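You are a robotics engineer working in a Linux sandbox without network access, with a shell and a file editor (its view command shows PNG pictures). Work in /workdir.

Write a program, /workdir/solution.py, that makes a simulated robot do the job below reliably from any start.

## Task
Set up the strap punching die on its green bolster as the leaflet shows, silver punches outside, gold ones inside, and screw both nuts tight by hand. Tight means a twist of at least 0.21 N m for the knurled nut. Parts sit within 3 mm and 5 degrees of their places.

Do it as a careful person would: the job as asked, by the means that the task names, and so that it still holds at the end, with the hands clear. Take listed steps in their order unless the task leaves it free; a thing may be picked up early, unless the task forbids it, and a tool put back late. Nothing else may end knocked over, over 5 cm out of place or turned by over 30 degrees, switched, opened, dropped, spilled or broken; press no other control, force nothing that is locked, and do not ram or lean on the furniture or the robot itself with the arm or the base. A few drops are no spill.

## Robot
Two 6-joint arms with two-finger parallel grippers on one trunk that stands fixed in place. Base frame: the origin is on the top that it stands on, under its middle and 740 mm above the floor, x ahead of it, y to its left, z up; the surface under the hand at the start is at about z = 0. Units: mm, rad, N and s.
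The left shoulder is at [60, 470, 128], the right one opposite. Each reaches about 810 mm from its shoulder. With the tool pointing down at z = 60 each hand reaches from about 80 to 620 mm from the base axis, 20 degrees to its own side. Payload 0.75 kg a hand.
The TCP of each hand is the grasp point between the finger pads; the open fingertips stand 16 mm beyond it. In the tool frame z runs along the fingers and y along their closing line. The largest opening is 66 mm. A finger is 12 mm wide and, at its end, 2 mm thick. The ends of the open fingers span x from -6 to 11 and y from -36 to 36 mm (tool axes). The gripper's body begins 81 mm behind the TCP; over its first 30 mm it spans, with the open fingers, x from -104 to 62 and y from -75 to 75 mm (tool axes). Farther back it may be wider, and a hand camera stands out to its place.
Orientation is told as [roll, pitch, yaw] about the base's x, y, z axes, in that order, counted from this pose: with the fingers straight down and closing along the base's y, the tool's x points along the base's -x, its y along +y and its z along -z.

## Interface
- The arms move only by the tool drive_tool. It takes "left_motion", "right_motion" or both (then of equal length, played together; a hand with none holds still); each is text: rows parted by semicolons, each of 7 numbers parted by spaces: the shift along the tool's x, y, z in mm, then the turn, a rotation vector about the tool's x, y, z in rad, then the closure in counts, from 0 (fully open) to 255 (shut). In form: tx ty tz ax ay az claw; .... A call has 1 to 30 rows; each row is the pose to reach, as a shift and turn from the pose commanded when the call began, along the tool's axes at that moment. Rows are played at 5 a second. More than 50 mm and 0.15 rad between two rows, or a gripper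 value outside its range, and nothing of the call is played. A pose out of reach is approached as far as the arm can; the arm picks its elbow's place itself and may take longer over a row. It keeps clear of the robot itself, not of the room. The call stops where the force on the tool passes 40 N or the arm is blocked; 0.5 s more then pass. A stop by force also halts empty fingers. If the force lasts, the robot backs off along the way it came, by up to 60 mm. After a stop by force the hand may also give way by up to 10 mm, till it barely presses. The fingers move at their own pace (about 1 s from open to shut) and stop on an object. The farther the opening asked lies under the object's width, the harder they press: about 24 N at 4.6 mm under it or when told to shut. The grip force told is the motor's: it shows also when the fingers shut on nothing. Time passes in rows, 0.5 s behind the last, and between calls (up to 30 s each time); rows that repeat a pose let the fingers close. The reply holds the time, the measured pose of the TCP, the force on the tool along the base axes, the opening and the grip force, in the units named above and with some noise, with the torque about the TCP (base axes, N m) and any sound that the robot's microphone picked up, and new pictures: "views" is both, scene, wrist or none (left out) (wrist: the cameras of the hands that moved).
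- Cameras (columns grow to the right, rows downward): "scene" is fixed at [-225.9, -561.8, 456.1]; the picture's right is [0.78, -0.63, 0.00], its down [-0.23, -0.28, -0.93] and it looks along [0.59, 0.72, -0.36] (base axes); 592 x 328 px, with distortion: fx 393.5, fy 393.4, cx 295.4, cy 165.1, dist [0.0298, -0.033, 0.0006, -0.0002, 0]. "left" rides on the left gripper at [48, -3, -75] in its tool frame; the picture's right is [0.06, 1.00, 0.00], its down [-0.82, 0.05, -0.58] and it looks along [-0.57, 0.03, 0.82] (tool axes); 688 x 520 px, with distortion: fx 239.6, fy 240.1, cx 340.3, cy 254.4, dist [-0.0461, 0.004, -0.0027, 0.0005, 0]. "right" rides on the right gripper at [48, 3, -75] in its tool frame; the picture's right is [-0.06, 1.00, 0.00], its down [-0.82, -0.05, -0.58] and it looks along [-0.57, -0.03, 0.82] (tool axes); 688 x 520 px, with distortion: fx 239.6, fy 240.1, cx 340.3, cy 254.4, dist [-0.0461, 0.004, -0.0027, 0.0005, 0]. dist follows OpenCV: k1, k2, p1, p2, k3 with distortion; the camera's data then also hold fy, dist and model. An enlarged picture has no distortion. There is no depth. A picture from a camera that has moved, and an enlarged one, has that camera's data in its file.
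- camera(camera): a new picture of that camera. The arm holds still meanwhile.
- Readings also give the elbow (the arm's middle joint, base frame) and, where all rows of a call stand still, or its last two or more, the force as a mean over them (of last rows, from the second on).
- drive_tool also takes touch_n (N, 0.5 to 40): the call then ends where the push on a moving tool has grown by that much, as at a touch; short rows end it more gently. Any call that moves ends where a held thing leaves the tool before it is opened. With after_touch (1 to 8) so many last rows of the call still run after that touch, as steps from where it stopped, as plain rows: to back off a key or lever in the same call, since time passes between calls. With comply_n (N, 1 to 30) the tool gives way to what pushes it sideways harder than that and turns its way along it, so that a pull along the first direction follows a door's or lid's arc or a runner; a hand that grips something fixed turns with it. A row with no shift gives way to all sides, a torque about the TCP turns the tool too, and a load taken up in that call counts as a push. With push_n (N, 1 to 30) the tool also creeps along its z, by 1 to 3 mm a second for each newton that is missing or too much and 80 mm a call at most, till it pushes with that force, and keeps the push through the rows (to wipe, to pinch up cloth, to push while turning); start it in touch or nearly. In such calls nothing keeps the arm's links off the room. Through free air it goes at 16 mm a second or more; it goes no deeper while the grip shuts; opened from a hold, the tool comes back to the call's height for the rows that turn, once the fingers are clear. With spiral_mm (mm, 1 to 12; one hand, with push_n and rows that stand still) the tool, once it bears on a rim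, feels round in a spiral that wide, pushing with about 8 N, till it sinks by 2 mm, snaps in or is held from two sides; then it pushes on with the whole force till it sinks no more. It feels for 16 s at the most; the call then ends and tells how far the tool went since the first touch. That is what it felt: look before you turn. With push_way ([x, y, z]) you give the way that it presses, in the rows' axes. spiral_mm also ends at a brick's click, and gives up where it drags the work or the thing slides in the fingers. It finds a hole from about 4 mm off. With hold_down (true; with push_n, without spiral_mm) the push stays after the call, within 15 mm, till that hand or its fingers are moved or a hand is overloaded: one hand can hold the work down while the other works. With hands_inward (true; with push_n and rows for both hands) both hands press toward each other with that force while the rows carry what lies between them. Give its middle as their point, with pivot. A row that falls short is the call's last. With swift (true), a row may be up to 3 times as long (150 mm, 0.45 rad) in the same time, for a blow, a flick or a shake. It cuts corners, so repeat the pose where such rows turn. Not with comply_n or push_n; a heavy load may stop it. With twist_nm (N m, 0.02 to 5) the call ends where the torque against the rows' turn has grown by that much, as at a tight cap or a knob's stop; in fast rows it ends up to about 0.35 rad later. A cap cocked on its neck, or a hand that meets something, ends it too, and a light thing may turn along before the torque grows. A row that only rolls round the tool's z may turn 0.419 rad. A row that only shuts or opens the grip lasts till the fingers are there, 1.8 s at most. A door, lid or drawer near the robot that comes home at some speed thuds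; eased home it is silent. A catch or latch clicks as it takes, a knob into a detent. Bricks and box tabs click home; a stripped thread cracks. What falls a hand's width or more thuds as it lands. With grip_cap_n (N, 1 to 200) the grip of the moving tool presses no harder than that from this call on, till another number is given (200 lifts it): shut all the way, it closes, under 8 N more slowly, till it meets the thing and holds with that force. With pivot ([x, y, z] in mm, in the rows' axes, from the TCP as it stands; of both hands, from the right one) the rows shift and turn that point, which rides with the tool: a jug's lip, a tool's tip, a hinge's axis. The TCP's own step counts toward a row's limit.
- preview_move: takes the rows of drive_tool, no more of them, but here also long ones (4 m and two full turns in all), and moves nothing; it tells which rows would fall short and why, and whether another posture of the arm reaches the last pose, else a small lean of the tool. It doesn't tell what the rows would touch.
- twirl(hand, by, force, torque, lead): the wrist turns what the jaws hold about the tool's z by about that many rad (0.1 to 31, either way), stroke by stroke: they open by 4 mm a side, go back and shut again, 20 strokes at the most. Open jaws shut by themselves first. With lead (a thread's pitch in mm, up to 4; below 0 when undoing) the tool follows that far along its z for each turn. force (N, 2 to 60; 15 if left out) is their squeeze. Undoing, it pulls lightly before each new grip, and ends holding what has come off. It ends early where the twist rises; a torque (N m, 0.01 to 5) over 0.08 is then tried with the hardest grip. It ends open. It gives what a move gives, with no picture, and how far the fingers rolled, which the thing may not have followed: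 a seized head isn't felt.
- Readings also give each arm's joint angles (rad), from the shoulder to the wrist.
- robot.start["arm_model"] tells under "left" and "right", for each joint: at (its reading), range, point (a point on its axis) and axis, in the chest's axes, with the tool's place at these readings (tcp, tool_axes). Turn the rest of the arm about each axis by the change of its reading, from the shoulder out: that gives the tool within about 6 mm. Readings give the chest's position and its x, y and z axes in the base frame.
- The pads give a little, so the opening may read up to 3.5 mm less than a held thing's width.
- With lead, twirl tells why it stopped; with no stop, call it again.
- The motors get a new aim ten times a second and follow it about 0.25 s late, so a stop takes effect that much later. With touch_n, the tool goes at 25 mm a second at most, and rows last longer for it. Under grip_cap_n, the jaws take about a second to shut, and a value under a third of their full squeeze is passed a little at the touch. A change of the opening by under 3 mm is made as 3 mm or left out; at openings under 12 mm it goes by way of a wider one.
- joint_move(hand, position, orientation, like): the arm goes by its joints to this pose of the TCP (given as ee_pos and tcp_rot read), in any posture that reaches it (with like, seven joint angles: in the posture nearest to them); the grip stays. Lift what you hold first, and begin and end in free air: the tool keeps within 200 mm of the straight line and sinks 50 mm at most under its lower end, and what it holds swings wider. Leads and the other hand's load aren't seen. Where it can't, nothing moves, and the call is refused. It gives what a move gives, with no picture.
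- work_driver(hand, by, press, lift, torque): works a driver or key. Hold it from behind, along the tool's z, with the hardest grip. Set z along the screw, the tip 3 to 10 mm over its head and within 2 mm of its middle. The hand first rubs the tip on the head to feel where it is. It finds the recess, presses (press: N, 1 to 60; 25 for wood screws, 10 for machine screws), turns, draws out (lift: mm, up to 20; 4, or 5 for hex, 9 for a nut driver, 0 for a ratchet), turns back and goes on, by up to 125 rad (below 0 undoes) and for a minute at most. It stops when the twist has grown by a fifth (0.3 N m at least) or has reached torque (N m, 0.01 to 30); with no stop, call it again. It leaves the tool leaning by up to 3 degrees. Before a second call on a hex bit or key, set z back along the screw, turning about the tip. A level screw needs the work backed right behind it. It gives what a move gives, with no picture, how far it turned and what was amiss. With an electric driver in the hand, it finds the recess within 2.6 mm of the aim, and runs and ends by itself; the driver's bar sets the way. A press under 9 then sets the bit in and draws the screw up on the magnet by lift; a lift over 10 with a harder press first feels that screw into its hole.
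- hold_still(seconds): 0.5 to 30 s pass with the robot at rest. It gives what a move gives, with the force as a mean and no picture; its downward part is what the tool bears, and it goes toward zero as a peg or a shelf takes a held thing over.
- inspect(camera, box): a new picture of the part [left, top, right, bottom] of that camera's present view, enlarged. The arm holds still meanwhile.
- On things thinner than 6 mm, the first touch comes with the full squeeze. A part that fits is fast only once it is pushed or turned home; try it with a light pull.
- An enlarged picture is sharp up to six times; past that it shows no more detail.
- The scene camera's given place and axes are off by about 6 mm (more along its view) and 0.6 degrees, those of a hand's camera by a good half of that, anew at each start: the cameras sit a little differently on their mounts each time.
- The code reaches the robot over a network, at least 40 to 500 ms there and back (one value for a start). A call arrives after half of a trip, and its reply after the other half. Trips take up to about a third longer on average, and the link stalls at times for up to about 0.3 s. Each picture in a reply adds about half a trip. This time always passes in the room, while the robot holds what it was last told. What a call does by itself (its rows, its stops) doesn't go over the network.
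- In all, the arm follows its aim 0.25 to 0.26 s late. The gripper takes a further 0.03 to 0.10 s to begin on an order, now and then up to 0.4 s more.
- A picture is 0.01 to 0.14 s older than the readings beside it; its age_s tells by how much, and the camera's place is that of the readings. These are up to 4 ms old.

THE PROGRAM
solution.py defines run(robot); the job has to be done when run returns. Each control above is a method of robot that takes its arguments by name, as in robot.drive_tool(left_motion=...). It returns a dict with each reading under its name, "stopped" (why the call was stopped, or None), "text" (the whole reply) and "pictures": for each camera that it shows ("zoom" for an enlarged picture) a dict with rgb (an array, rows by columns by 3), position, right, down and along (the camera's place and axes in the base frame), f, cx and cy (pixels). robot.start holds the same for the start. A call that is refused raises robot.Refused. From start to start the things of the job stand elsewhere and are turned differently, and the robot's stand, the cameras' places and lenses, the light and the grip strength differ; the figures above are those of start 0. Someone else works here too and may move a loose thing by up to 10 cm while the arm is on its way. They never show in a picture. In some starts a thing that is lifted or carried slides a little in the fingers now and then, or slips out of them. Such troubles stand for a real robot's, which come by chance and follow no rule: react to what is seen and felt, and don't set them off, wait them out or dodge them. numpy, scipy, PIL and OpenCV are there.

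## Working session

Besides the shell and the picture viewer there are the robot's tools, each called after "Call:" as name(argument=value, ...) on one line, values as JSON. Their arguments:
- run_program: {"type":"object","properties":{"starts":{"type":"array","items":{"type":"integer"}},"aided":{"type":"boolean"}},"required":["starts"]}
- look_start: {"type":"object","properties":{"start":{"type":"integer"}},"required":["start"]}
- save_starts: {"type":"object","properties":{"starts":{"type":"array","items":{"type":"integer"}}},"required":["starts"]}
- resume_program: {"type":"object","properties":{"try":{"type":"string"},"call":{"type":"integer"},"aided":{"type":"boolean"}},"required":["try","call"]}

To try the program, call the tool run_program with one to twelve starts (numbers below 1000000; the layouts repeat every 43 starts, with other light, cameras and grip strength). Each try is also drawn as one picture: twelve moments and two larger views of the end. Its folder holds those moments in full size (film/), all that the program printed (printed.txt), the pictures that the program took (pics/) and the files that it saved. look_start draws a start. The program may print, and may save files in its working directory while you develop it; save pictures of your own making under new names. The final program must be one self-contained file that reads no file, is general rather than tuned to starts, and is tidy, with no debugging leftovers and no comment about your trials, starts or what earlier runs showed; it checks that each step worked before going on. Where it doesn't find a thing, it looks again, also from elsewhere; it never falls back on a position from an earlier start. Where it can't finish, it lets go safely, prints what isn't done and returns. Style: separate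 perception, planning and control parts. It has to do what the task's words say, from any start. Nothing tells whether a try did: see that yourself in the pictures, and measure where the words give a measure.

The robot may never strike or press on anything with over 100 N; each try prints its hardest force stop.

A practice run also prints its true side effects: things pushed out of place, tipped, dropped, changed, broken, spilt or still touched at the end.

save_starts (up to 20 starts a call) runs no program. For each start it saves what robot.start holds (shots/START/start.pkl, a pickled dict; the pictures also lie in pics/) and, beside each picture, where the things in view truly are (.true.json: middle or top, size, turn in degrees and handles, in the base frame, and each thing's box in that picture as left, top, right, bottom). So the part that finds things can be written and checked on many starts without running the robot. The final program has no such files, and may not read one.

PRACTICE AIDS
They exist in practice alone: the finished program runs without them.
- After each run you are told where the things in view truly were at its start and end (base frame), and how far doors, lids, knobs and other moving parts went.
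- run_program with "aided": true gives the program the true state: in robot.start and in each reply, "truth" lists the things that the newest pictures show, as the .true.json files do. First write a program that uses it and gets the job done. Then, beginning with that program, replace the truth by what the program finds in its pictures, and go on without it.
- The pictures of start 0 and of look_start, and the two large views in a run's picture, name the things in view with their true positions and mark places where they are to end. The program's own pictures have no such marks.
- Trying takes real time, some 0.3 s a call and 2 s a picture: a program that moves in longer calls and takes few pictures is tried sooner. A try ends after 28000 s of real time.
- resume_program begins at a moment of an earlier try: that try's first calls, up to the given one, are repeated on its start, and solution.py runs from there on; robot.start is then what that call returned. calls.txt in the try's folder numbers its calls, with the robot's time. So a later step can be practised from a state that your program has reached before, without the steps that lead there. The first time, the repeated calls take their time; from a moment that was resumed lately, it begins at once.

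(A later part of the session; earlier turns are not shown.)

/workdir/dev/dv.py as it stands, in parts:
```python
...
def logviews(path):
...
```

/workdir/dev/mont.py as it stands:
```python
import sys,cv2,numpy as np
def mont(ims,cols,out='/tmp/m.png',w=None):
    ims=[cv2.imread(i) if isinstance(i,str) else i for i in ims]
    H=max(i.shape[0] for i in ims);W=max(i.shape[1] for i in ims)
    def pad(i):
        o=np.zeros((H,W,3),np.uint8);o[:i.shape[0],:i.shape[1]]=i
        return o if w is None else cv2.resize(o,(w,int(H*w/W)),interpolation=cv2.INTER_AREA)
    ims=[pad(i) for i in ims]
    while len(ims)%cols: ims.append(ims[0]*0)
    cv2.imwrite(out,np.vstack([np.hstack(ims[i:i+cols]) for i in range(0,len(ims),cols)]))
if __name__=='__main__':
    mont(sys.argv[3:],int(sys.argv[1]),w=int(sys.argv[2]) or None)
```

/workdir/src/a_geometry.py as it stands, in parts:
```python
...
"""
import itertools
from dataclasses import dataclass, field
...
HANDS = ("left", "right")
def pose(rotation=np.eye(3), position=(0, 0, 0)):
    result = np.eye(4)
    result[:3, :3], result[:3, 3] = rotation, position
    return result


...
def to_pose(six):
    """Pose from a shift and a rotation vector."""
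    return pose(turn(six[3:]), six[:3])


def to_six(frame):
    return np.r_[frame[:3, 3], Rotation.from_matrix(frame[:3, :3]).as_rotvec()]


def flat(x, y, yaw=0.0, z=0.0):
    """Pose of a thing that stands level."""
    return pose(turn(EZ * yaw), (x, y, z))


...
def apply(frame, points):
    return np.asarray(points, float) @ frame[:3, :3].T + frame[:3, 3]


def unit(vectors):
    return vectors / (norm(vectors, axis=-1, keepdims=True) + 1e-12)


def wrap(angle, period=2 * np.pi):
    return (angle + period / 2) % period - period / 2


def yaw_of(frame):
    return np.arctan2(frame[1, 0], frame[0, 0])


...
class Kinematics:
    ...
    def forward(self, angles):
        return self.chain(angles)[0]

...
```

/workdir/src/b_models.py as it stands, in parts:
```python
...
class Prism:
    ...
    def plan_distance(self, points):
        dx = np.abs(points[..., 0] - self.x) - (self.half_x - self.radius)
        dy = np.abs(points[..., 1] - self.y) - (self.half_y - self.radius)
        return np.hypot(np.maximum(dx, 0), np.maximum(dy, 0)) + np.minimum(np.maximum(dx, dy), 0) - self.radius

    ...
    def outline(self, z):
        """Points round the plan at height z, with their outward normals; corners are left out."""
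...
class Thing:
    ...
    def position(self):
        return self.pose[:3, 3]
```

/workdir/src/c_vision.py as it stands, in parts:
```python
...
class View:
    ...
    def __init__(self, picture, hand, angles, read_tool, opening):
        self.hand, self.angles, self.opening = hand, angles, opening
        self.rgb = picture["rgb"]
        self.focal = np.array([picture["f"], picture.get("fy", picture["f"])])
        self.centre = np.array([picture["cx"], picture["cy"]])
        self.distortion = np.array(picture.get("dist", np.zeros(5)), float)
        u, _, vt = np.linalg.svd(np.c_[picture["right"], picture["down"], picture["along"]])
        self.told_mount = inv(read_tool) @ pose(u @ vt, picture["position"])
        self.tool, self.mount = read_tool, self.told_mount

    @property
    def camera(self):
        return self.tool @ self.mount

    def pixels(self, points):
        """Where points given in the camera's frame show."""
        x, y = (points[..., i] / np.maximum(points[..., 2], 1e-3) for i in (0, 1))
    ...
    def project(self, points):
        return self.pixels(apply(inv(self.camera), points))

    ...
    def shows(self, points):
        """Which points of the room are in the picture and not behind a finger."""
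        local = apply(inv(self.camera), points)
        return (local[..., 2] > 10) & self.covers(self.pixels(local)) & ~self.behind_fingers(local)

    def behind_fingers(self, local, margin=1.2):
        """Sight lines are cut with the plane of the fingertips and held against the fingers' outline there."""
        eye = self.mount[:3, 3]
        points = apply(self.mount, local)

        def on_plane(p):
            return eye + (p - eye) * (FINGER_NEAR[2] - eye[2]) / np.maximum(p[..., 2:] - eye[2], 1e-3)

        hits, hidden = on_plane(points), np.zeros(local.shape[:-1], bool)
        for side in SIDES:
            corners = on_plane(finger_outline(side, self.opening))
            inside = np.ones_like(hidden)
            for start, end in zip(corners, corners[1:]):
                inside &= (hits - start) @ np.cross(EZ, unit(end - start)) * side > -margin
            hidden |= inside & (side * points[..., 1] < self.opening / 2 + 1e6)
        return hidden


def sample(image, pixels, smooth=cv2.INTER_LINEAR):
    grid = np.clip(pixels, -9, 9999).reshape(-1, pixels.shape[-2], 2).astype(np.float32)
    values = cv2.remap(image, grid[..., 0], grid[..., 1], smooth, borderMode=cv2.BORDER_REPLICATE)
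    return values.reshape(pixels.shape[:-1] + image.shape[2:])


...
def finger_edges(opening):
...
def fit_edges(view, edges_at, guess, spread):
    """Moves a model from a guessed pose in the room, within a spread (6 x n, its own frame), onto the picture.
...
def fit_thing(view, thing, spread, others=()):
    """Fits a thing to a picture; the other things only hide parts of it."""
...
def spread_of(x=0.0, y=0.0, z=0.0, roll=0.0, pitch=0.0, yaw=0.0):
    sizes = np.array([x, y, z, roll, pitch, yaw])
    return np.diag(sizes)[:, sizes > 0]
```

```bash
cd /workdir; python3 - <<'E'
import re
s=open('src/c_vision.py').read()
s=s.replace("""unit(end - start)) * side > -margin
            hidden |= inside & (side * points[..., 1] < self.opening / 2 + 1e6)""","""unit(end - start)) * side < margin
            hidden |= inside""")
open('src/c_vision.py','w').write(s)
E
cat > src/d_colour.py <<'E'
# ======================================================================================
# Perception: colours, and finding things on the table
# ======================================================================================

TABLE_X, TABLE_Y = (-20.0, 600.0), (-620.0, 620.0)


def table_grid(x_range, y_range, z, cell):
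    xs, ys = np.arange(*x_range, cell), np.arange(*y_range, cell)
    return np.stack(np.meshgrid(xs, ys, [z], indexing="ij"), -1)[:, :, 0]


def table_tint(views):
    """The table's colour as one camera renders it, scaled to a mean of 1."""
    grid = table_grid((60, 480), (-560, 560), 0, 8)
    colours = np.vstack([sample(view.rgb, view.project(grid))[view.shows(grid)] for view in views]) + 1.0
    tints = colours / colours.mean(1, keepdims=True)
    tint = np.median(tints, 0)
    for width in (0.1, 0.05):
        tint = np.median(tints[norm(tints - tint, axis=1) < width], 0)
    return tint


def ramp(values, low, high):
    return np.clip((values - low) / (high - low), 0, 1)


class Colours:
    """For each colour name, how much each pixel of a view has it, from 0 to 1."""

    def __init__(self, view, tint):
        image = cv2.GaussianBlur(view.rgb.astype(np.float32), (0, 0), 0.7) / tint.astype(np.float32)
        hue, _, value = cv2.split(cv2.cvtColor(image, cv2.COLOR_RGB2HSV))
        vivid = (value - image.min(-1)) / (value + 12)
        light = np.log(image.mean(-1) + 4)
        plain = ramp(vivid, 0.2, 0.12)
        lighter = light - self.table_light(view, light, vivid < 0.08)

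        def hues(low, high):
            return ramp(np.abs(wrap(hue - (low + high) / 2, 360)), (high - low) / 2 + 3, (high - low) / 2 - 3)

        self.hue, self.vivid, self.lighter = hue, vivid, lighter
        self.maps = {
            "green": hues(130, 185) * ramp(vivid, 0.12, 0.22),
            "blue": hues(195, 245) * ramp(vivid, 0.2, 0.35),
            "red": hues(-20, 14) * ramp(vivid, 0.25, 0.4),
            "wood": hues(17, 40) * ramp(vivid, 0.2, 0.3),
            "gold": hues(33, 66) * ramp(vivid, 0.25, 0.4),
            "white": plain * ramp(lighter, 0.08, 0.22),
            "black": ramp(vivid, 0.3, 0.2) * ramp(lighter, -0.2, -0.45),
            "silver": plain * ramp(lighter, -0.75, -0.5),
            "table": ramp(vivid, 0.16, 0.1) * ramp(lighter, -0.6, -0.4) * ramp(lighter, 0.25, 0.15),
        }

    @staticmethod
    def table_light(view, light, grey):
        """The bare table's brightness across the picture, bridged over whatever lies on it."""
        small, grey = light[::6, ::6], grey[::6, ::6]
        grid = table_grid((0, 500), (-620, 620), 0, 5)
        columns, rows = np.rint(view.project(grid)[view.shows(grid)] / 6).astype(int).T
        on_table = np.zeros(small.shape, np.uint8)
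        on_table[np.minimum(rows, len(small) - 1), np.minimum(columns, small.shape[1] - 1)] = 1
        usable = (cv2.morphologyEx(on_table, cv2.MORPH_CLOSE, np.ones((5, 5))) > 0) & grey & (small > 4)
        level = np.full_like(small, np.median(small[usable]) if usable.any() else 5)
        for width, blur in ((0.25, 16), (0.18, 10), (0.14, 8)):
            weights = (usable & (np.abs(small - level) < width)).astype(np.float32)
            level = ((cv2.GaussianBlur(small * weights, (0, 0), blur) + 1e-3 * level)
                     / (cv2.GaussianBlur(weights, (0, 0), blur) + 1e-3))
        return cv2.resize(level, light.shape[::-1])


def plan_matches(view, colours, kind, yaws, count, x_range=TABLE_X, y_range=TABLE_Y, base=0.0, cell=2.5):
    """Level poses at which a patch of the kind's colour and plan shows, the best first, with their scores."""
    body = kind.body
    size = np.ceil((np.hypot(body.half_x + abs(body.x), body.half_y) + 20) / cell) * cell
    height = body.top if kind in (NUT, BOLSTER) else (body.bottom + body.top) / 2
    grid = table_grid(np.add(x_range, (-size, size)), np.add(y_range, (-size, size)), base + height, cell)
    seen = view.shows(grid).astype(np.float32)
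    colour = sample(colours.maps[kind.colour], view.project(grid)) * seen
    patch = table_grid((-size, size + cell / 2), (-size, size + cell / 2), 0, cell)

    def share(mask):
        mask = mask.astype(np.float32) / mask.sum()
        part = cv2.filter2D(seen, -1, mask)
        return cv2.filter2D(colour, -1, mask) / np.maximum(part, 1e-3), part

    scores = []
    for yaw in yaws:
        local = apply(flat(0, 0, -yaw), patch)
        distance = body.plan_distance(local)
        holes = np.any([distance > 1e9] + [hole.plan_distance(local) < 0 for hole in kind.holes if hole.bottom == 0], 0)
        inside, visible = share((distance < -1) & ~holes)
        gap = 3 + 0.2 * (body.top - body.bottom)
        around, _ = share(holes if kind is NUT else (distance > gap) & (distance < gap + 8))
        scores.append((inside - around) * ramp(visible, 0.3, 0.9))
    best, which, matches = np.max(scores, 0), np.argmax(scores, 0), []
    border = int(size / cell)
    best[:border], best[-border:], best[:, :border], best[:, -border:] = 0, 0, 0, 0
    for _ in range(count):
        index = np.unravel_index(np.argmax(best), best.shape)
        if best[index] < 0.3:
            break
        frame = flat(*grid[index][:2], yaws[which[index]], base)
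        matches.append((float(best[index]), frame))
        best[body.plan_distance(apply(inv(frame), grid)) < body.half_x] = 0
    return matches
E
cat > src/e_calibration.py <<'E'
# ======================================================================================
# Perception: where the hands and their cameras truly are
# ======================================================================================


class Calibration:
    """Each arm's joint offsets and camera mount, and the bolster's place, from pictures of bolster and fingers."""

    EXPECTED = np.array([0.02, 0.012, 0.012, 0.05, 0.03, 0.04, 4, 3, 4, 0.006, 0.006, 0.006])
    UNMODELLED = np.array([0.4, 0.4, 0.4, 0.0015, 0.0015, 0.0015])
    CAMERA = pose(position=(48, 0, -75))

    def __init__(self, kinematics):
        self.kinematics = kinematics
        self.values = np.zeros(3 + 2 * 12)
        self.finger_fits, self.bolster_fits = {}, {}

    @property
    def bolster(self):
        return flat(*self.values[:3])

    def arm_values(self, hand, values=None):
        start = 3 + 12 * HANDS.index(hand)
        return (self.values if values is None else values)[start:start + 12]

    def offsets(self, hand):
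        return self.arm_values(hand)[:6]

    def mount_error(self, hand, values=None):
        return self.CAMERA @ to_pose(self.arm_values(hand, values)[6:]) @ inv(self.CAMERA)

    def poses(self, view, values=None):
        tool = self.kinematics[view.hand].forward(view.angles + self.arm_values(view.hand, values)[:6])
        return tool, self.mount_error(view.hand, values) @ view.told_mount

    def correct(self, view):
        view.tool, view.mount = self.poses(view)
        return view

    def add_fingers(self, views):
        """The open fingers stand out best in the lighter values of several pictures."""
        view = copy.copy(views[0])
        view.rgb = np.percentile([each.rgb for each in views], 70, axis=0)
        view.tool, view.mount = np.eye(4), view.told_mount
        edges = finger_edges(view.opening)
        fit = fit_edges(view, lambda _: edges, np.eye(4), spread_of(4, 4, 6, 0.003, 0.003, 0.003))
        fit = fit_edges(view, lambda _: edges, fit.pose, spread_of(1, 1, 2, 0.01, 0.01, 0.01))
        if fit.support > 0.7:
            self.finger_fits[view.hand] = (fit.pose, self.weights(fit, np.array([0.3, 0.2, 0.3] + [0.002] * 3)))
            self.arm_values(view.hand)[6:] = to_six(inv(self.CAMERA) @ inv(fit.pose) @ self.CAMERA)
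        return fit

    def add_bolster(self, view, fit):
        self.bolster_fits[view] = (inv(view.camera) @ fit.pose, self.weights(fit, self.UNMODELLED))

    @staticmethod
    def weights(fit, noise):
        return inv(np.linalg.cholesky(inv(fit.information + 1e-6 * np.eye(6)) + np.diag(noise ** 2)))

    def misfits(self, values):
        bolster = flat(*values[:3])
        result = [weights @ to_six(self.mount_error(hand, values) @ seen)
                  for hand, (seen, weights) in self.finger_fits.items()]
        for view, (seen, weights) in self.bolster_fits.items():
            tool, mount = self.poses(view, values)
            result.append(weights @ to_six(inv(tool @ mount @ seen) @ bolster))
        return np.concatenate(result + [values[3:] / np.tile(self.EXPECTED, 2)])

    def solve(self):
        if not self.values[:3].any():
            view, (seen, _) = next(iter(self.bolster_fits.items()))
            first = view.camera @ seen
            self.values[:3] = *first[:2, 3], yaw_of(first)
        scale = np.r_[5, 5, 0.02, self.EXPECTED, self.EXPECTED]
        for loss in ("soft_l1", "cauchy"):
            self.values = least_squares(self.misfits, self.values, loss=loss, f_scale=2.0, x_scale=scale,
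                                        max_nfev=25).x


def calibrate_on_bolster(calibration, views, tints):
    """Fits the bolster in every view that shows enough of it, first by its colour, then from the solution."""
    for view in views:
        if view in calibration.bolster_fits:
            continue
        calibration.correct(view)
        matches = plan_matches(view, Colours(view, tints[view.hand]), BOLSTER, np.radians(np.arange(-90, 90, 3)), 1,
                               (120, 480), (-400, 400), cell=4)
        if matches and matches[0][0] > 0.5:
            thing = Thing(BOLSTER, matches[0][1])
            thing.pose = fit_thing(view, thing, spread_of(4, 4, 8, 0.04, 0.04, 0.025)).pose
            fit = fit_thing(view, thing, spread_of(1.5, 1.5, 3, 0.02, 0.02, 0.01))
            if fit.support > 0.75 and fit.found > 150:
                calibration.add_bolster(view, fit)
    if not calibration.bolster_fits:
        return False
    calibration.solve()
    for size in (2.0, 1.0):
        for view in views:
            fit = fit_thing(calibration.correct(view), Thing(BOLSTER, calibration.bolster),
                            size * spread_of(1.5, 1.5, 1.5, 0.006, 0.006, 0.006))
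            calibration.bolster_fits.pop(view, None)
            if fit.support > 0.7 and fit.found > 100:
                calibration.add_bolster(view, fit)
        calibration.solve()
    for view in views:
        calibration.correct(view)
    return bool(calibration.bolster_fits)
E
sed -i 's/^import itertools/import copy\nimport itertools/' src/a_geometry.py
cat > dev/t2.py <<'E'
from dv import *
out={}
for d in sys.argv[1:]:
    t0=time.time();vs,K,tr=logviews(d+'/log.pkl');C=Calibration(K);tints={}
    for h in HANDS:
        hv=[v for v in vs if v.hand==h];f=C.add_fingers(hv);tints[h]=table_tint([C.correct(v) for v in hv])
    ok=calibrate_on_bolster(C,vs,tints);m=C.misfits(C.values)[:-24].reshape(-1,6)
    print(d,ok,len(C.bolster_fits),len(vs),C.values[:3]*[1,1,57.3],'%.0fs'%(time.time()-t0),'chi',np.round(norm(m,axis=1),1))
    for h in HANDS: print('   ',C.arm_values(h)*([57.3]*6+[1]*3+[57.3]*3),tints[h])
    pickle.dump(dict(values=C.values,tints=tints),open(d+'/cal.pkl','wb'))
E
time python3 dev/t2.py runs/007_* runs/006_*
```

```text
runs/007_start14 True 10 12 [309.62 -12.46  -0.65] 10s chi [2.5 2.3 3.  1.2 2.8 1.3 2.  2.8 2.4 2.9 2.1 2.7]
    [ 0.01  0.43  0.31 -1.49  0.08 -0.59 -8.27 -1.03  5.04 -0.13 -0.33 -0.04] [0.96 1.03 1.  ]
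    [-1.69  0.18 -0.05  2.83  3.37 -1.31 -5.9  -0.03  6.37 -0.12 -0.36  0.29] [1.   1.03 0.97]
runs/007_start15 True 9 12 [313.85  91.96   1.08] 10s chi [1.6 2.2 3.  1.6 2.1 2.  1.  1.6 1.6 1.8 1.9]
    [ 1.72 -0.04 -0.15 -2.57  2.52 -1.22  4.53 -2.89 -6.69  0.08  0.38 -0.26] [1.12 1.02 0.86]
    [ 1.23 -0.61 -0.54 -0.95 -1.91 -2.04 -4.69 -2.38  1.88  0.54 -0.15  0.38] [1.04 1.04 0.91]
runs/007_start2 True 10 12 [316.12  41.18  -0.06] 10s chi [1.3 1.6 1.3 1.1 2.5 1.4 1.9 2.6 2.3 2.8 1.8 2.8]
    [-0.02  0.12 -0.01  0.17 -0.4   2.4  -0.24 -0.22 -1.92  0.18 -0.08 -0.44] [1.07 1.02 0.91]
    [-1.44  0.49  0.2   4.39 -0.62 -1.87 -0.16  0.24 -1.45  0.18 -0.19  0.09] [1.06 1.03 0.92]
runs/007_start37 True 6 12 [308.01 189.26   0.02] 10s chi [1.4 0.4 2.3 1.5 1.7 1.5 1.3 4.9]
    [-0.    0.38  0.38 -0.07  1.62  1.38  1.9   0.09  1.8   0.29  0.19 -0.03] [1.04 1.02 0.94]
    [ 0.    0.    0.    0.   -0.   -0.   -1.71  1.27 -0.29  0.14  0.07  0.17] [1.06 1.03 0.91]
runs/007_start7 True 9 12 [313.74  -9.96  -0.06] 10s chi [1.7 2.  1.6 1.4 2.2 3.8 0.4 2.3 2.8 2.  2.3]
    [-0.18 -0.1  -0.31  1.05  0.63 -0.3  -6.28  0.35 -0.29 -0.25  0.26  0.31] [1.06 1.04 0.9 ]
    [-0.02  0.06 -0.09  0.12  0.46  2.46 -8.46 -3.08  8.47 -0.34 -0.23  0.4 ] [1.03 1.04 0.93]
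runs/007_start8 True 8 12 [ 314.89 -114.45   -0.68] 10s chi [1.9 1.9 4.2 2.  0.8 3.7 1.3 1.3 3.2 2.1]
    [-1.89 -0.23 -0.34  2.42 -2.35  4.82 -1.7   1.81 -0.98 -0.14  0.11 -0.07] [1.05 1.03 0.92]
    [ 0.34 -0.48 -0.44 -2.66  1.55 -2.39 -2.04 -2.17  2.4  -0.04 -0.32 -0.25] [1.12 1.02 0.87]
runs/006_start1 True 30 30 [316.37  -8.52   0.21] 28s chi [1.3 1.8 2.3 3.4 2.4 2.3 3.3 1.4 1.9 1.9 1.9 1.5 4.7 1.4 1.6 2.2 2.1 2.1 1.5 0.9 0.6 1.5 1.4 1.3 0.7 1.  2.6 1.6 1.6 1.8 1.7 1.4]
    [ 0.53  0.08  0.43 -0.59 -0.27 -2.14  3.25 -4.21 -5.88 -0.14 -0.21 -0.23] [1.09 1.04 0.87]
    [-0.38  0.19  0.14  1.64 -0.94  1.38  0.66 -2.95 -0.55  0.11 -0.13  0.3 ] [1.09 1.04 0.88]
runs/006_start12 True 30 30 [313.22  92.33   0.18] 27s chi [3.2 2.6 4.  2.9 2.  2.1 1.2 1.3 2.3 3.  2.4 2.5 1.8 2.8 1.7 4.8 1.5 3.  4.4 2.6 2.9 2.1 2.6 2.2 2.8 1.3 1.4 2.2 3.3 4.2 3.  0.9]
    [-1.22 -0.3  -0.32  3.68  0.83 -1.28 -5.62  1.73  8.25 -0.54 -0.29  0.1 ] [1.06 1.03 0.91]
    [ 0.99 -0.53 -0.57 -1.56 -0.33  0.71  0.35  2.84 -4.24 -0.14 -0.02  0.43] [1.05 1.03 0.92]
runs/006_start18 True 30 30 [308.55  -8.69   0.11] 27s chi [1.7 2.2 2.7 4.7 2.3 2.5 1.7 2.6 4.3 3.3 2.4 2.4 1.6 1.2 2.  0.8 1.2 4.4 1.2 1.1 1.2 2.  1.2 1.5 1.1 2.  5.5 3.5 1.7 1.  2.4 1.2]
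    [-0.34 -0.1   0.38  1.55  1.63  1.71  1.81 -0.85 -3.28 -0.34  0.43 -0.51] [1.03 1.03 0.94]
    [ 0.43  0.25  0.28 -0.58  0.99  1.02  2.59  1.83 -0.39 -0.05 -0.07 -0.12] [1.06 1.04 0.9 ]
runs/006_start9 True 30 30 [ 317.58 -113.23   -0.35] 28s chi [1.9 2.4 4.  1.3 3.4 1.5 2.  1.8 0.9 0.9 1.9 1.2 2.4 3.  1.  1.4 1.6 3.4 1.5 1.5 0.9 1.5 1.1 1.  1.4 2.6 2.4 1.2 1.9 1.2 1.1 3.3]
    [ 0.77  0.1  -0.34 -3.39 -1.25  2.34  0.24 -0.72 -0.42 -0.2  -0.01 -0.33] [1.05 1.02 0.93]
    [ 0.12 -0.13 -0.12 -1.73  0.13  0.12  4.44  5.39 -5.32  0.15  0.16  0.01] [1.01 1.02 0.97]
real	2m50.383s
user	3m29.109s
sys	0m1.600s
```

```bash
cd /workdir; cat >> dev/dv.py <<'E'
def loadcal(d):
    vs,K,tr=logviews(d+'/log.pkl');c=pickle.load(open(d+'/cal.pkl','rb'));C=Calibration(K);C.values=c['values'];return [C.correct(v) for v in vs],C,c['tints'],tr
PAL=dict(table=(120,120,120),white=(255,255,255),black=(90,0,90),green=(0,200,0),blue=(255,0,0),red=(0,0,255),wood=(0,80,150),gold=(0,255,255))
def classim(c):
    im=np.zeros(c.hue.shape+(3,))
    for k,col in PAL.items(): m=c.maps[k][...,None];im=im*(1-m)+m*col
    return im.astype(np.uint8)
E
cat > dev/t3.py <<'E'
from dv import *
ims=[]
for d,idx in (('runs/007_start15',(2,3,8)),('runs/007_start14',(4,7,9))):
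    vs,C,tints,tr=loadcal(d)
    ims+=[vs[i].rgb[:330,:,::-1] for i in idx]+[classim(Colours(vs[i],tints[vs[i].hand]))[:330] for i in idx]
mont(ims,3)
E
python3 dev/t3.py
```

```text
(no output)
```

View /tmp/m.png

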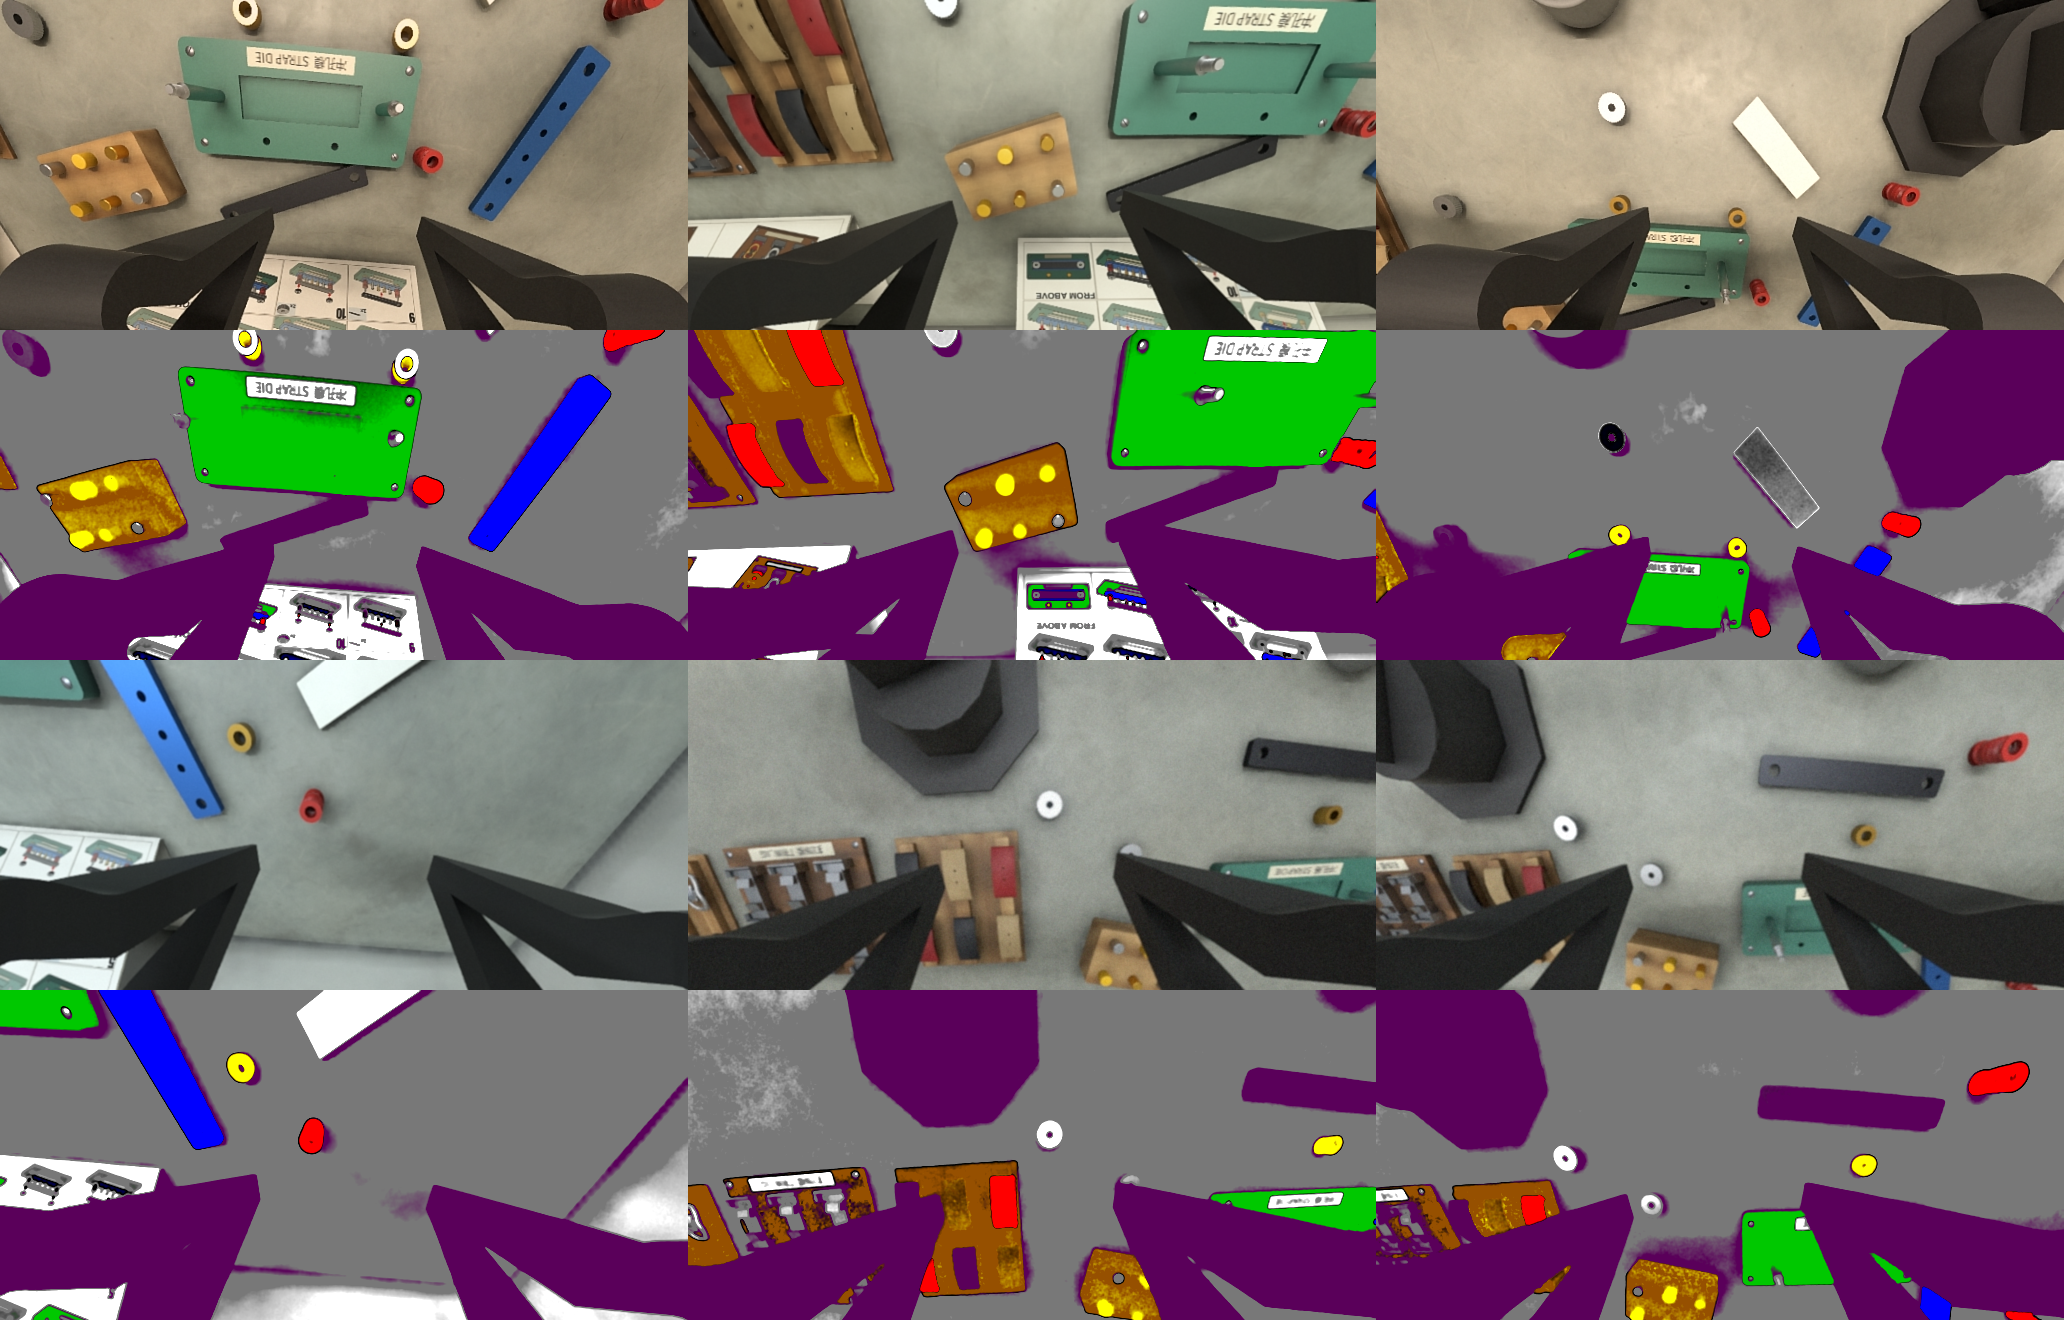

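```bash
cd /workdir; python3 - <<'E'
s=open('src/d_colour.py').read()
s=s.replace("""        plain = ramp(vivid, 0.2, 0.12)
""","""        glare = ramp(view.rgb.max(-1).astype(np.float32), 240, 250) * ramp(vivid, 0.4, 0.3)
        plain = np.maximum(ramp(vivid, 0.2, 0.12), glare)
""")
s=s.replace("""        self.hue, self.vivid, self.lighter = hue, vivid, lighter
""","""        self.hue, self.vivid, self.lighter, self.glare = hue, vivid, lighter, glare
""")
s=s.replace('''"gold": hues(33, 66) * ramp(vivid, 0.25, 0.4),''','''"gold": np.maximum(hues(33, 66) * ramp(vivid, 0.25, 0.4), 0.6 * glare),''')
s=s.replace('''"silver": plain * ramp(lighter, -0.75, -0.5),''','''"silver": ramp(lighter, -1.4, 0.3),
            "plain": plain,''')
s=s.replace('''"green": hues(130, 185) * ramp(vivid, 0.12, 0.22),''','''"green": hues(130, 185) * ramp(vivid, 0.1, 0.18),''')
i=s.index('def plan_matches')
s=s[:i]+'''def colour_plan(views, colour, grid):
    """A colour's share at level points, over all views, the steep and near ones counting most; and which are seen."""
    total, weights = np.zeros(grid.shape[:2]), np.zeros(grid.shape[:2])
    for view in views:
        sight = view.camera[:3, 3] - grid
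        weight = view.shows(grid) * (sight[..., 2] / norm(sight, axis=-1)) ** 6 / np.sum(sight ** 2, -1)
        total += weight * sample(view.colours.maps[colour], view.project(grid))
        weights += weight
    return (total / (weights + 1e-15)).astype(np.float32), (weights > 0).astype(np.float32)


def plan_matches(views, kind, count, x_range=TABLE_X, y_range=TABLE_Y, base=0.0):
    """Level poses at which a patch of the kind's colour and plan shows, the best first, with their scores."""
    body = kind.body
    cell = 1.5 if kind is NUT else 2.0 if kind.is_round else 3.0
    size = np.ceil((np.hypot(body.half_x + abs(body.x), body.half_y) + 20) / cell) * cell
    height = body.top if kind in (NUT, BOLSTER) else (body.bottom + body.top) / 2
    grid = table_grid(np.add(x_range, (-size, size)), np.add(y_range, (-size, size)), base + height, cell)
    colour, seen = colour_plan(views, kind.colour, grid)
    patch = table_grid((-size, size + cell / 2), (-size, size + cell / 2), 0, cell)

    def share(values, mask):
        mask = mask.astype(np.float32) / mask.sum()
        part = cv2.filter2D(seen, -1, mask)
        return cv2.filter2D(values, -1, mask) / np.maximum(part, 1e-3), part

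    scores, yaws = [], [0.0] if kind.is_round else np.radians(np.arange(-90, 90, 4))
    for yaw in yaws:
        local = apply(flat(0, 0, -yaw), patch)
        distance = body.plan_distance(local)
        holes = np.zeros(distance.shape, bool)
        for hole in kind.holes:
            holes |= (hole.plan_distance(local) < -1) & (hole.bottom == 0)
        gap = 3 + 0.2 * (body.top - body.bottom)
        inside, visible = share(colour, (distance < -1) & ~holes)
        score = inside - share(colour, holes if kind is NUT else (distance > gap) & (distance < gap + 8))[0]
        if kind is NUT:
            score = 1.5 * score * share(colour_plan(views, "plain", grid)[0], distance < -1)[0] ** 3
        scores.append(score * ramp(visible, 0.3, 0.9))
    best, which, matches = np.max(scores, 0), np.argmax(scores, 0), []
    border = int(size / cell)
    best[:border], best[-border:], best[:, :border], best[:, -border:] = 0, 0, 0, 0
    for _ in range(count):
        index = np.unravel_index(np.argmax(best), best.shape)
        if best[index] < 0.2:
            break
        frame = flat(*grid[index][:2], yaws[which[index]], base)
        matches.append((float(best[index]), frame))
        best[body.plan_distance(apply(inv(frame), grid)) < body.half_x] = 0
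    return matches


def best_views(views, thing, count):
    """The views that show most of a thing, the nearest first."""
    points = apply(thing.pose, thing.kind.body.outline(thing.kind.body.top)[0])
    worth = [view.shows(points).mean() ** 3 * view.focal[0] / norm(view.camera[:3, 3] - points.mean(0)) ** 2
             for view in views]
    return [views[i] for i in np.argsort(worth)[::-1][:count] if worth[i] > 0.25 * max(worth) > 0]


def level_spread(kind, shift, turn_by=0.0):
    return spread_of(shift, shift, yaw=0 if kind.is_round else turn_by)


def find_things(views, kind, count, known=(), **region):
    """Things of a kind that show in the views by colour, plan and edges, the surest first, with how sure it is."""
    found = []
    for score, frame in plan_matches(views, kind, count, **region):
        thing = Thing(kind, frame)
        if any(overlap(thing, other) for other in known):
            continue
        fits = [fit_thing(view, thing, level_spread(kind, 2.5, 0.035), known) for view in best_views(views, thing, 3)]
        if fits:
            thing.pose = max(fits, key=lambda fit: fit.found).pose
            found.append((np.sqrt(min(score, 0.8) / 0.8) * np.mean([fit.support for fit in fits]), thing))
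    return sorted(found, key=lambda pair: -pair[0])


def overlap(thing, other):
    """Whether the middle of a thing lies within the plan of another that stands as high."""
    middle = apply(inv(other.pose) @ thing.pose, (0, 0, (thing.kind.body.bottom + thing.kind.body.top) / 2))
    return bool(other.kind.body.plan_distance(middle) < 2 and thing.position[2] < other.position[2] + other.kind.body.top - 3)
'''
open('src/d_colour.py','w').write(s)
s=open('src/e_calibration.py').read()
s=s.replace("""        matches = plan_matches(view, Colours(view, tints[view.hand]), BOLSTER, np.radians(np.arange(-90, 90, 3)), 1,
                               (120, 480), (-400, 400), cell=4)
""","""        matches = plan_matches([view], BOLSTER, 1, (150, 470), (-350, 350))
""").replace("def calibrate_on_bolster(calibration, views, tints):","def calibrate_on_bolster(calibration, views):")
open('src/e_calibration.py','w').write(s)
s=open('src/c_vision.py').read()
s=s.replace("""        self.tool, self.mount = read_tool, self.told_mount

""","""        self.tool, self.mount = read_tool, self.told_mount
        self.tint = np.ones(3)

    @functools.cached_property
    def colours(self):
        return Colours(self, self.tint)

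""")
open('src/c_vision.py','w').write(s)
s=open('dev/dv.py').read()
s=s.replace("return [C.correct(v) for v in vs],C,c['tints'],tr","[setattr(v,'tint',c['tints'][v.hand]) for v in vs];return [C.correct(v) for v in vs],C,c['tints'],tr")
open('dev/dv.py','w').write(s)
s=open('dev/t2.py').read()
s=s.replace("    ok=calibrate_on_bolster(C,vs,tints)","    for v in vs: v.tint=tints[v.hand]\n    ok=calibrate_on_bolster(C,vs)")
open('dev/t2.py','w').write(s)
E
sed -i 's/^import itertools/import functools\nimport itertools/' src/a_geometry.py
cat > dev/t4.py <<'E'
from dv import *
ims=[]
for d in sys.argv[1:]:
    vs,C,tints,tr=loadcal(d);t0=time.time();known=[Thing(BOLSTER,C.bolster)];print(d)
    for kind,n in ((STAND,1),(PLATE,1),(PAD,1),(BAR,1),(SPRING,2),(BUSH,2),(NUT,2)):
        F=find_things(vs,kind,n+6,known);o=[]
        for sc,t in F[:n+2]:
            e=[t.position[:2]-x['centre'][:2] for x in tr.get(kind.name,[])];e=min(e,key=norm) if e else np.array([99,99])
            o.append('%.2f'%sc+('(%.1f %.1f)'%tuple(e) if norm(e)<10 else '[%d %d]'%tuple(t.position[:2])))
        known+=[t for _,t in F[:n]];print('  ',kind.name[-6:],*o,end=';')
    print('\n  %.0fs'%(time.time()-t0))
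    g=table_grid((-20,720),(-620,620),0,3);tb,seen=colour_plan(vs,'table',g);wh=colour_plan(vs,'white',g)[0]
    ims.append((np.dstack([tb*.5+wh,tb*.5+wh,tb*.5+wh+(1-seen)*.5]).clip(0,1)*255).astype(np.uint8)[::-1,::-1])
mont(ims,3)
E
python3 dev/t4.py runs/007_*
```

```text
runs/007_start14
    stand 0.95(-8.8 -2.7) 0.39[253 -597] 0.37[259 -483];    plate 0.92(-3.3 -3.4) 0.17[263 132] 0.12[510 200];   ng pad 0.79(-0.7 -3.7) 0.57[528 -250] 0.55[544 -148];   er bar 0.79(-3.9 0.5) 0.39[595 -614] 0.27[-13 46];   spring 0.93(-2.3 -4.1) 0.86(-3.0 0.4) 0.44[232 -431] 0.41[269 -424];   r bush 0.91(-2.1 -3.6) 0.87(-4.6 -1.5) 0.21[240 -261] 0.18[175 -362];   ed nut 0.65(-6.8 -1.9) 0.59(-8.7 -1.5) 0.42[289 -576] 0.35[21 -261];
  11s
runs/007_start15
    stand 0.88(3.0 3.6) 0.46[367 -603] 0.46[281 -380];    plate 0.98(-7.1 3.0) 0.21[210 420] 0.18[447 345];   ng pad 0.98(-3.7 -1.5) 0.63[535 -75] 0.60[543 17];   er bar 0.88(-1.7 5.1) 0.31[324 -615] 0.30[599 -522];   spring 0.95(-6.7 -0.0) 0.95(-3.7 2.7) 0.37[342 -448] 0.32[245 -316];   r bush 0.98(-3.0 0.5) 0.97(0.3 1.0) 0.26[128 36] 0.00[460 -138];   ed nut 0.86(0.5 -2.2) 0.83(4.0 0.7) 0.22[19 358] 0.19[3 -5];
  11s
runs/007_start2
    stand 0.99(0.8 1.5) 0.46[263 -583] 0.35[274 -430];    plate 0.96(1.4 1.3) 0.20[414 382] 0.16[448 141];   ng pad 0.99(0.7 1.2) 0.63[537 -82] 0.61[532 14];   er bar 0.91(1.0 2.5) 0.42[607 -541] 0.31[-19 402];   spring 0.95(1.2 1.3) 0.94(1.3 0.4) 0.37[237 -369] 0.33[370 -502];   r bush 0.98(1.0 2.7) 0.94(1.5 1.3);   ed nut 0.83(1.7 1.9) 0.83(0.7 2.3) 0.29[60 364] 0.27[50 -361];
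  11s
runs/007_start37
    stand 0.79(-8.0 0.3) 0.45[318 -554] 0.38[544 -432];    plate 0.90(-7.7 -0.1) 0.19[475 117] 0.12[372 350];   ng pad 0.87(-6.7 -1.3) 0.50[489 -358] 0.50[516 36];   er bar 0.75(2.0 4.3) 0.23[95 -549] 0.17[7 33];   spring 0.84(-6.9 -1.2) 0.80(-6.7 -1.4) 0.37[247 -229] 0.35[368 -341];   r bush 0.88(-7.3 -0.7) 0.80(-7.1 -0.4) 0.22[479 -31] 0.19[496 2];   ed nut 0.46[139 6] 0.43(-6.4 -0.6) 0.24[58 -360] 0.21[8 81];
  12s
runs/007_start7
    stand 0.96(-1.8 0.2) 0.48[274 -496] 0.40[245 -624];    plate 0.99(-0.5 -0.9) 0.17[456 136] 0.15[439 391];   ng pad 0.90(-1.3 0.4) 0.60[518 -241] 0.53[495 -562];   er bar 0.82(-0.8 -0.7) 0.34[604 -608] 0.25[581 122];   spring 0.97(-1.4 -1.0) 0.95(-0.9 -0.5) 0.30[367 -545] 0.27[330 -538];   r bush 0.97(-1.1 -0.1) 0.94(-1.8 0.1) 0.24[217 -184];   ed nut 0.85(-1.1 0.1) 0.81(-1.0 -0.1) 0.26[551 60] 0.23[65 -360];
  11s
runs/007_start8
    stand 0.95(-3.4 -4.7) 0.41[270 -603] 0.17[361 -515];    plate 0.94(2.8 -4.4) 0.26[372 47] 0.23[494 261];   ng pad 0.95(5.4 -1.8) 0.63[529 -226] 0.60[546 -125];   er bar 0.82(-3.4 -6.9) 0.25[525 -618] 0.24[127 547];   spring 0.92(1.6 -2.6) 0.89(-0.6 -5.0) 0.31[272 -531] 0.28[235 -530];   r bush 0.94(0.1 -2.9) 0.94(1.7 -3.0) 0.31[136 -225];   ed nut 0.90(-3.4 -3.5) 0.89(-1.8 -2.9) 0.30[78 361] 0.29[-1 63];
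  10s
```

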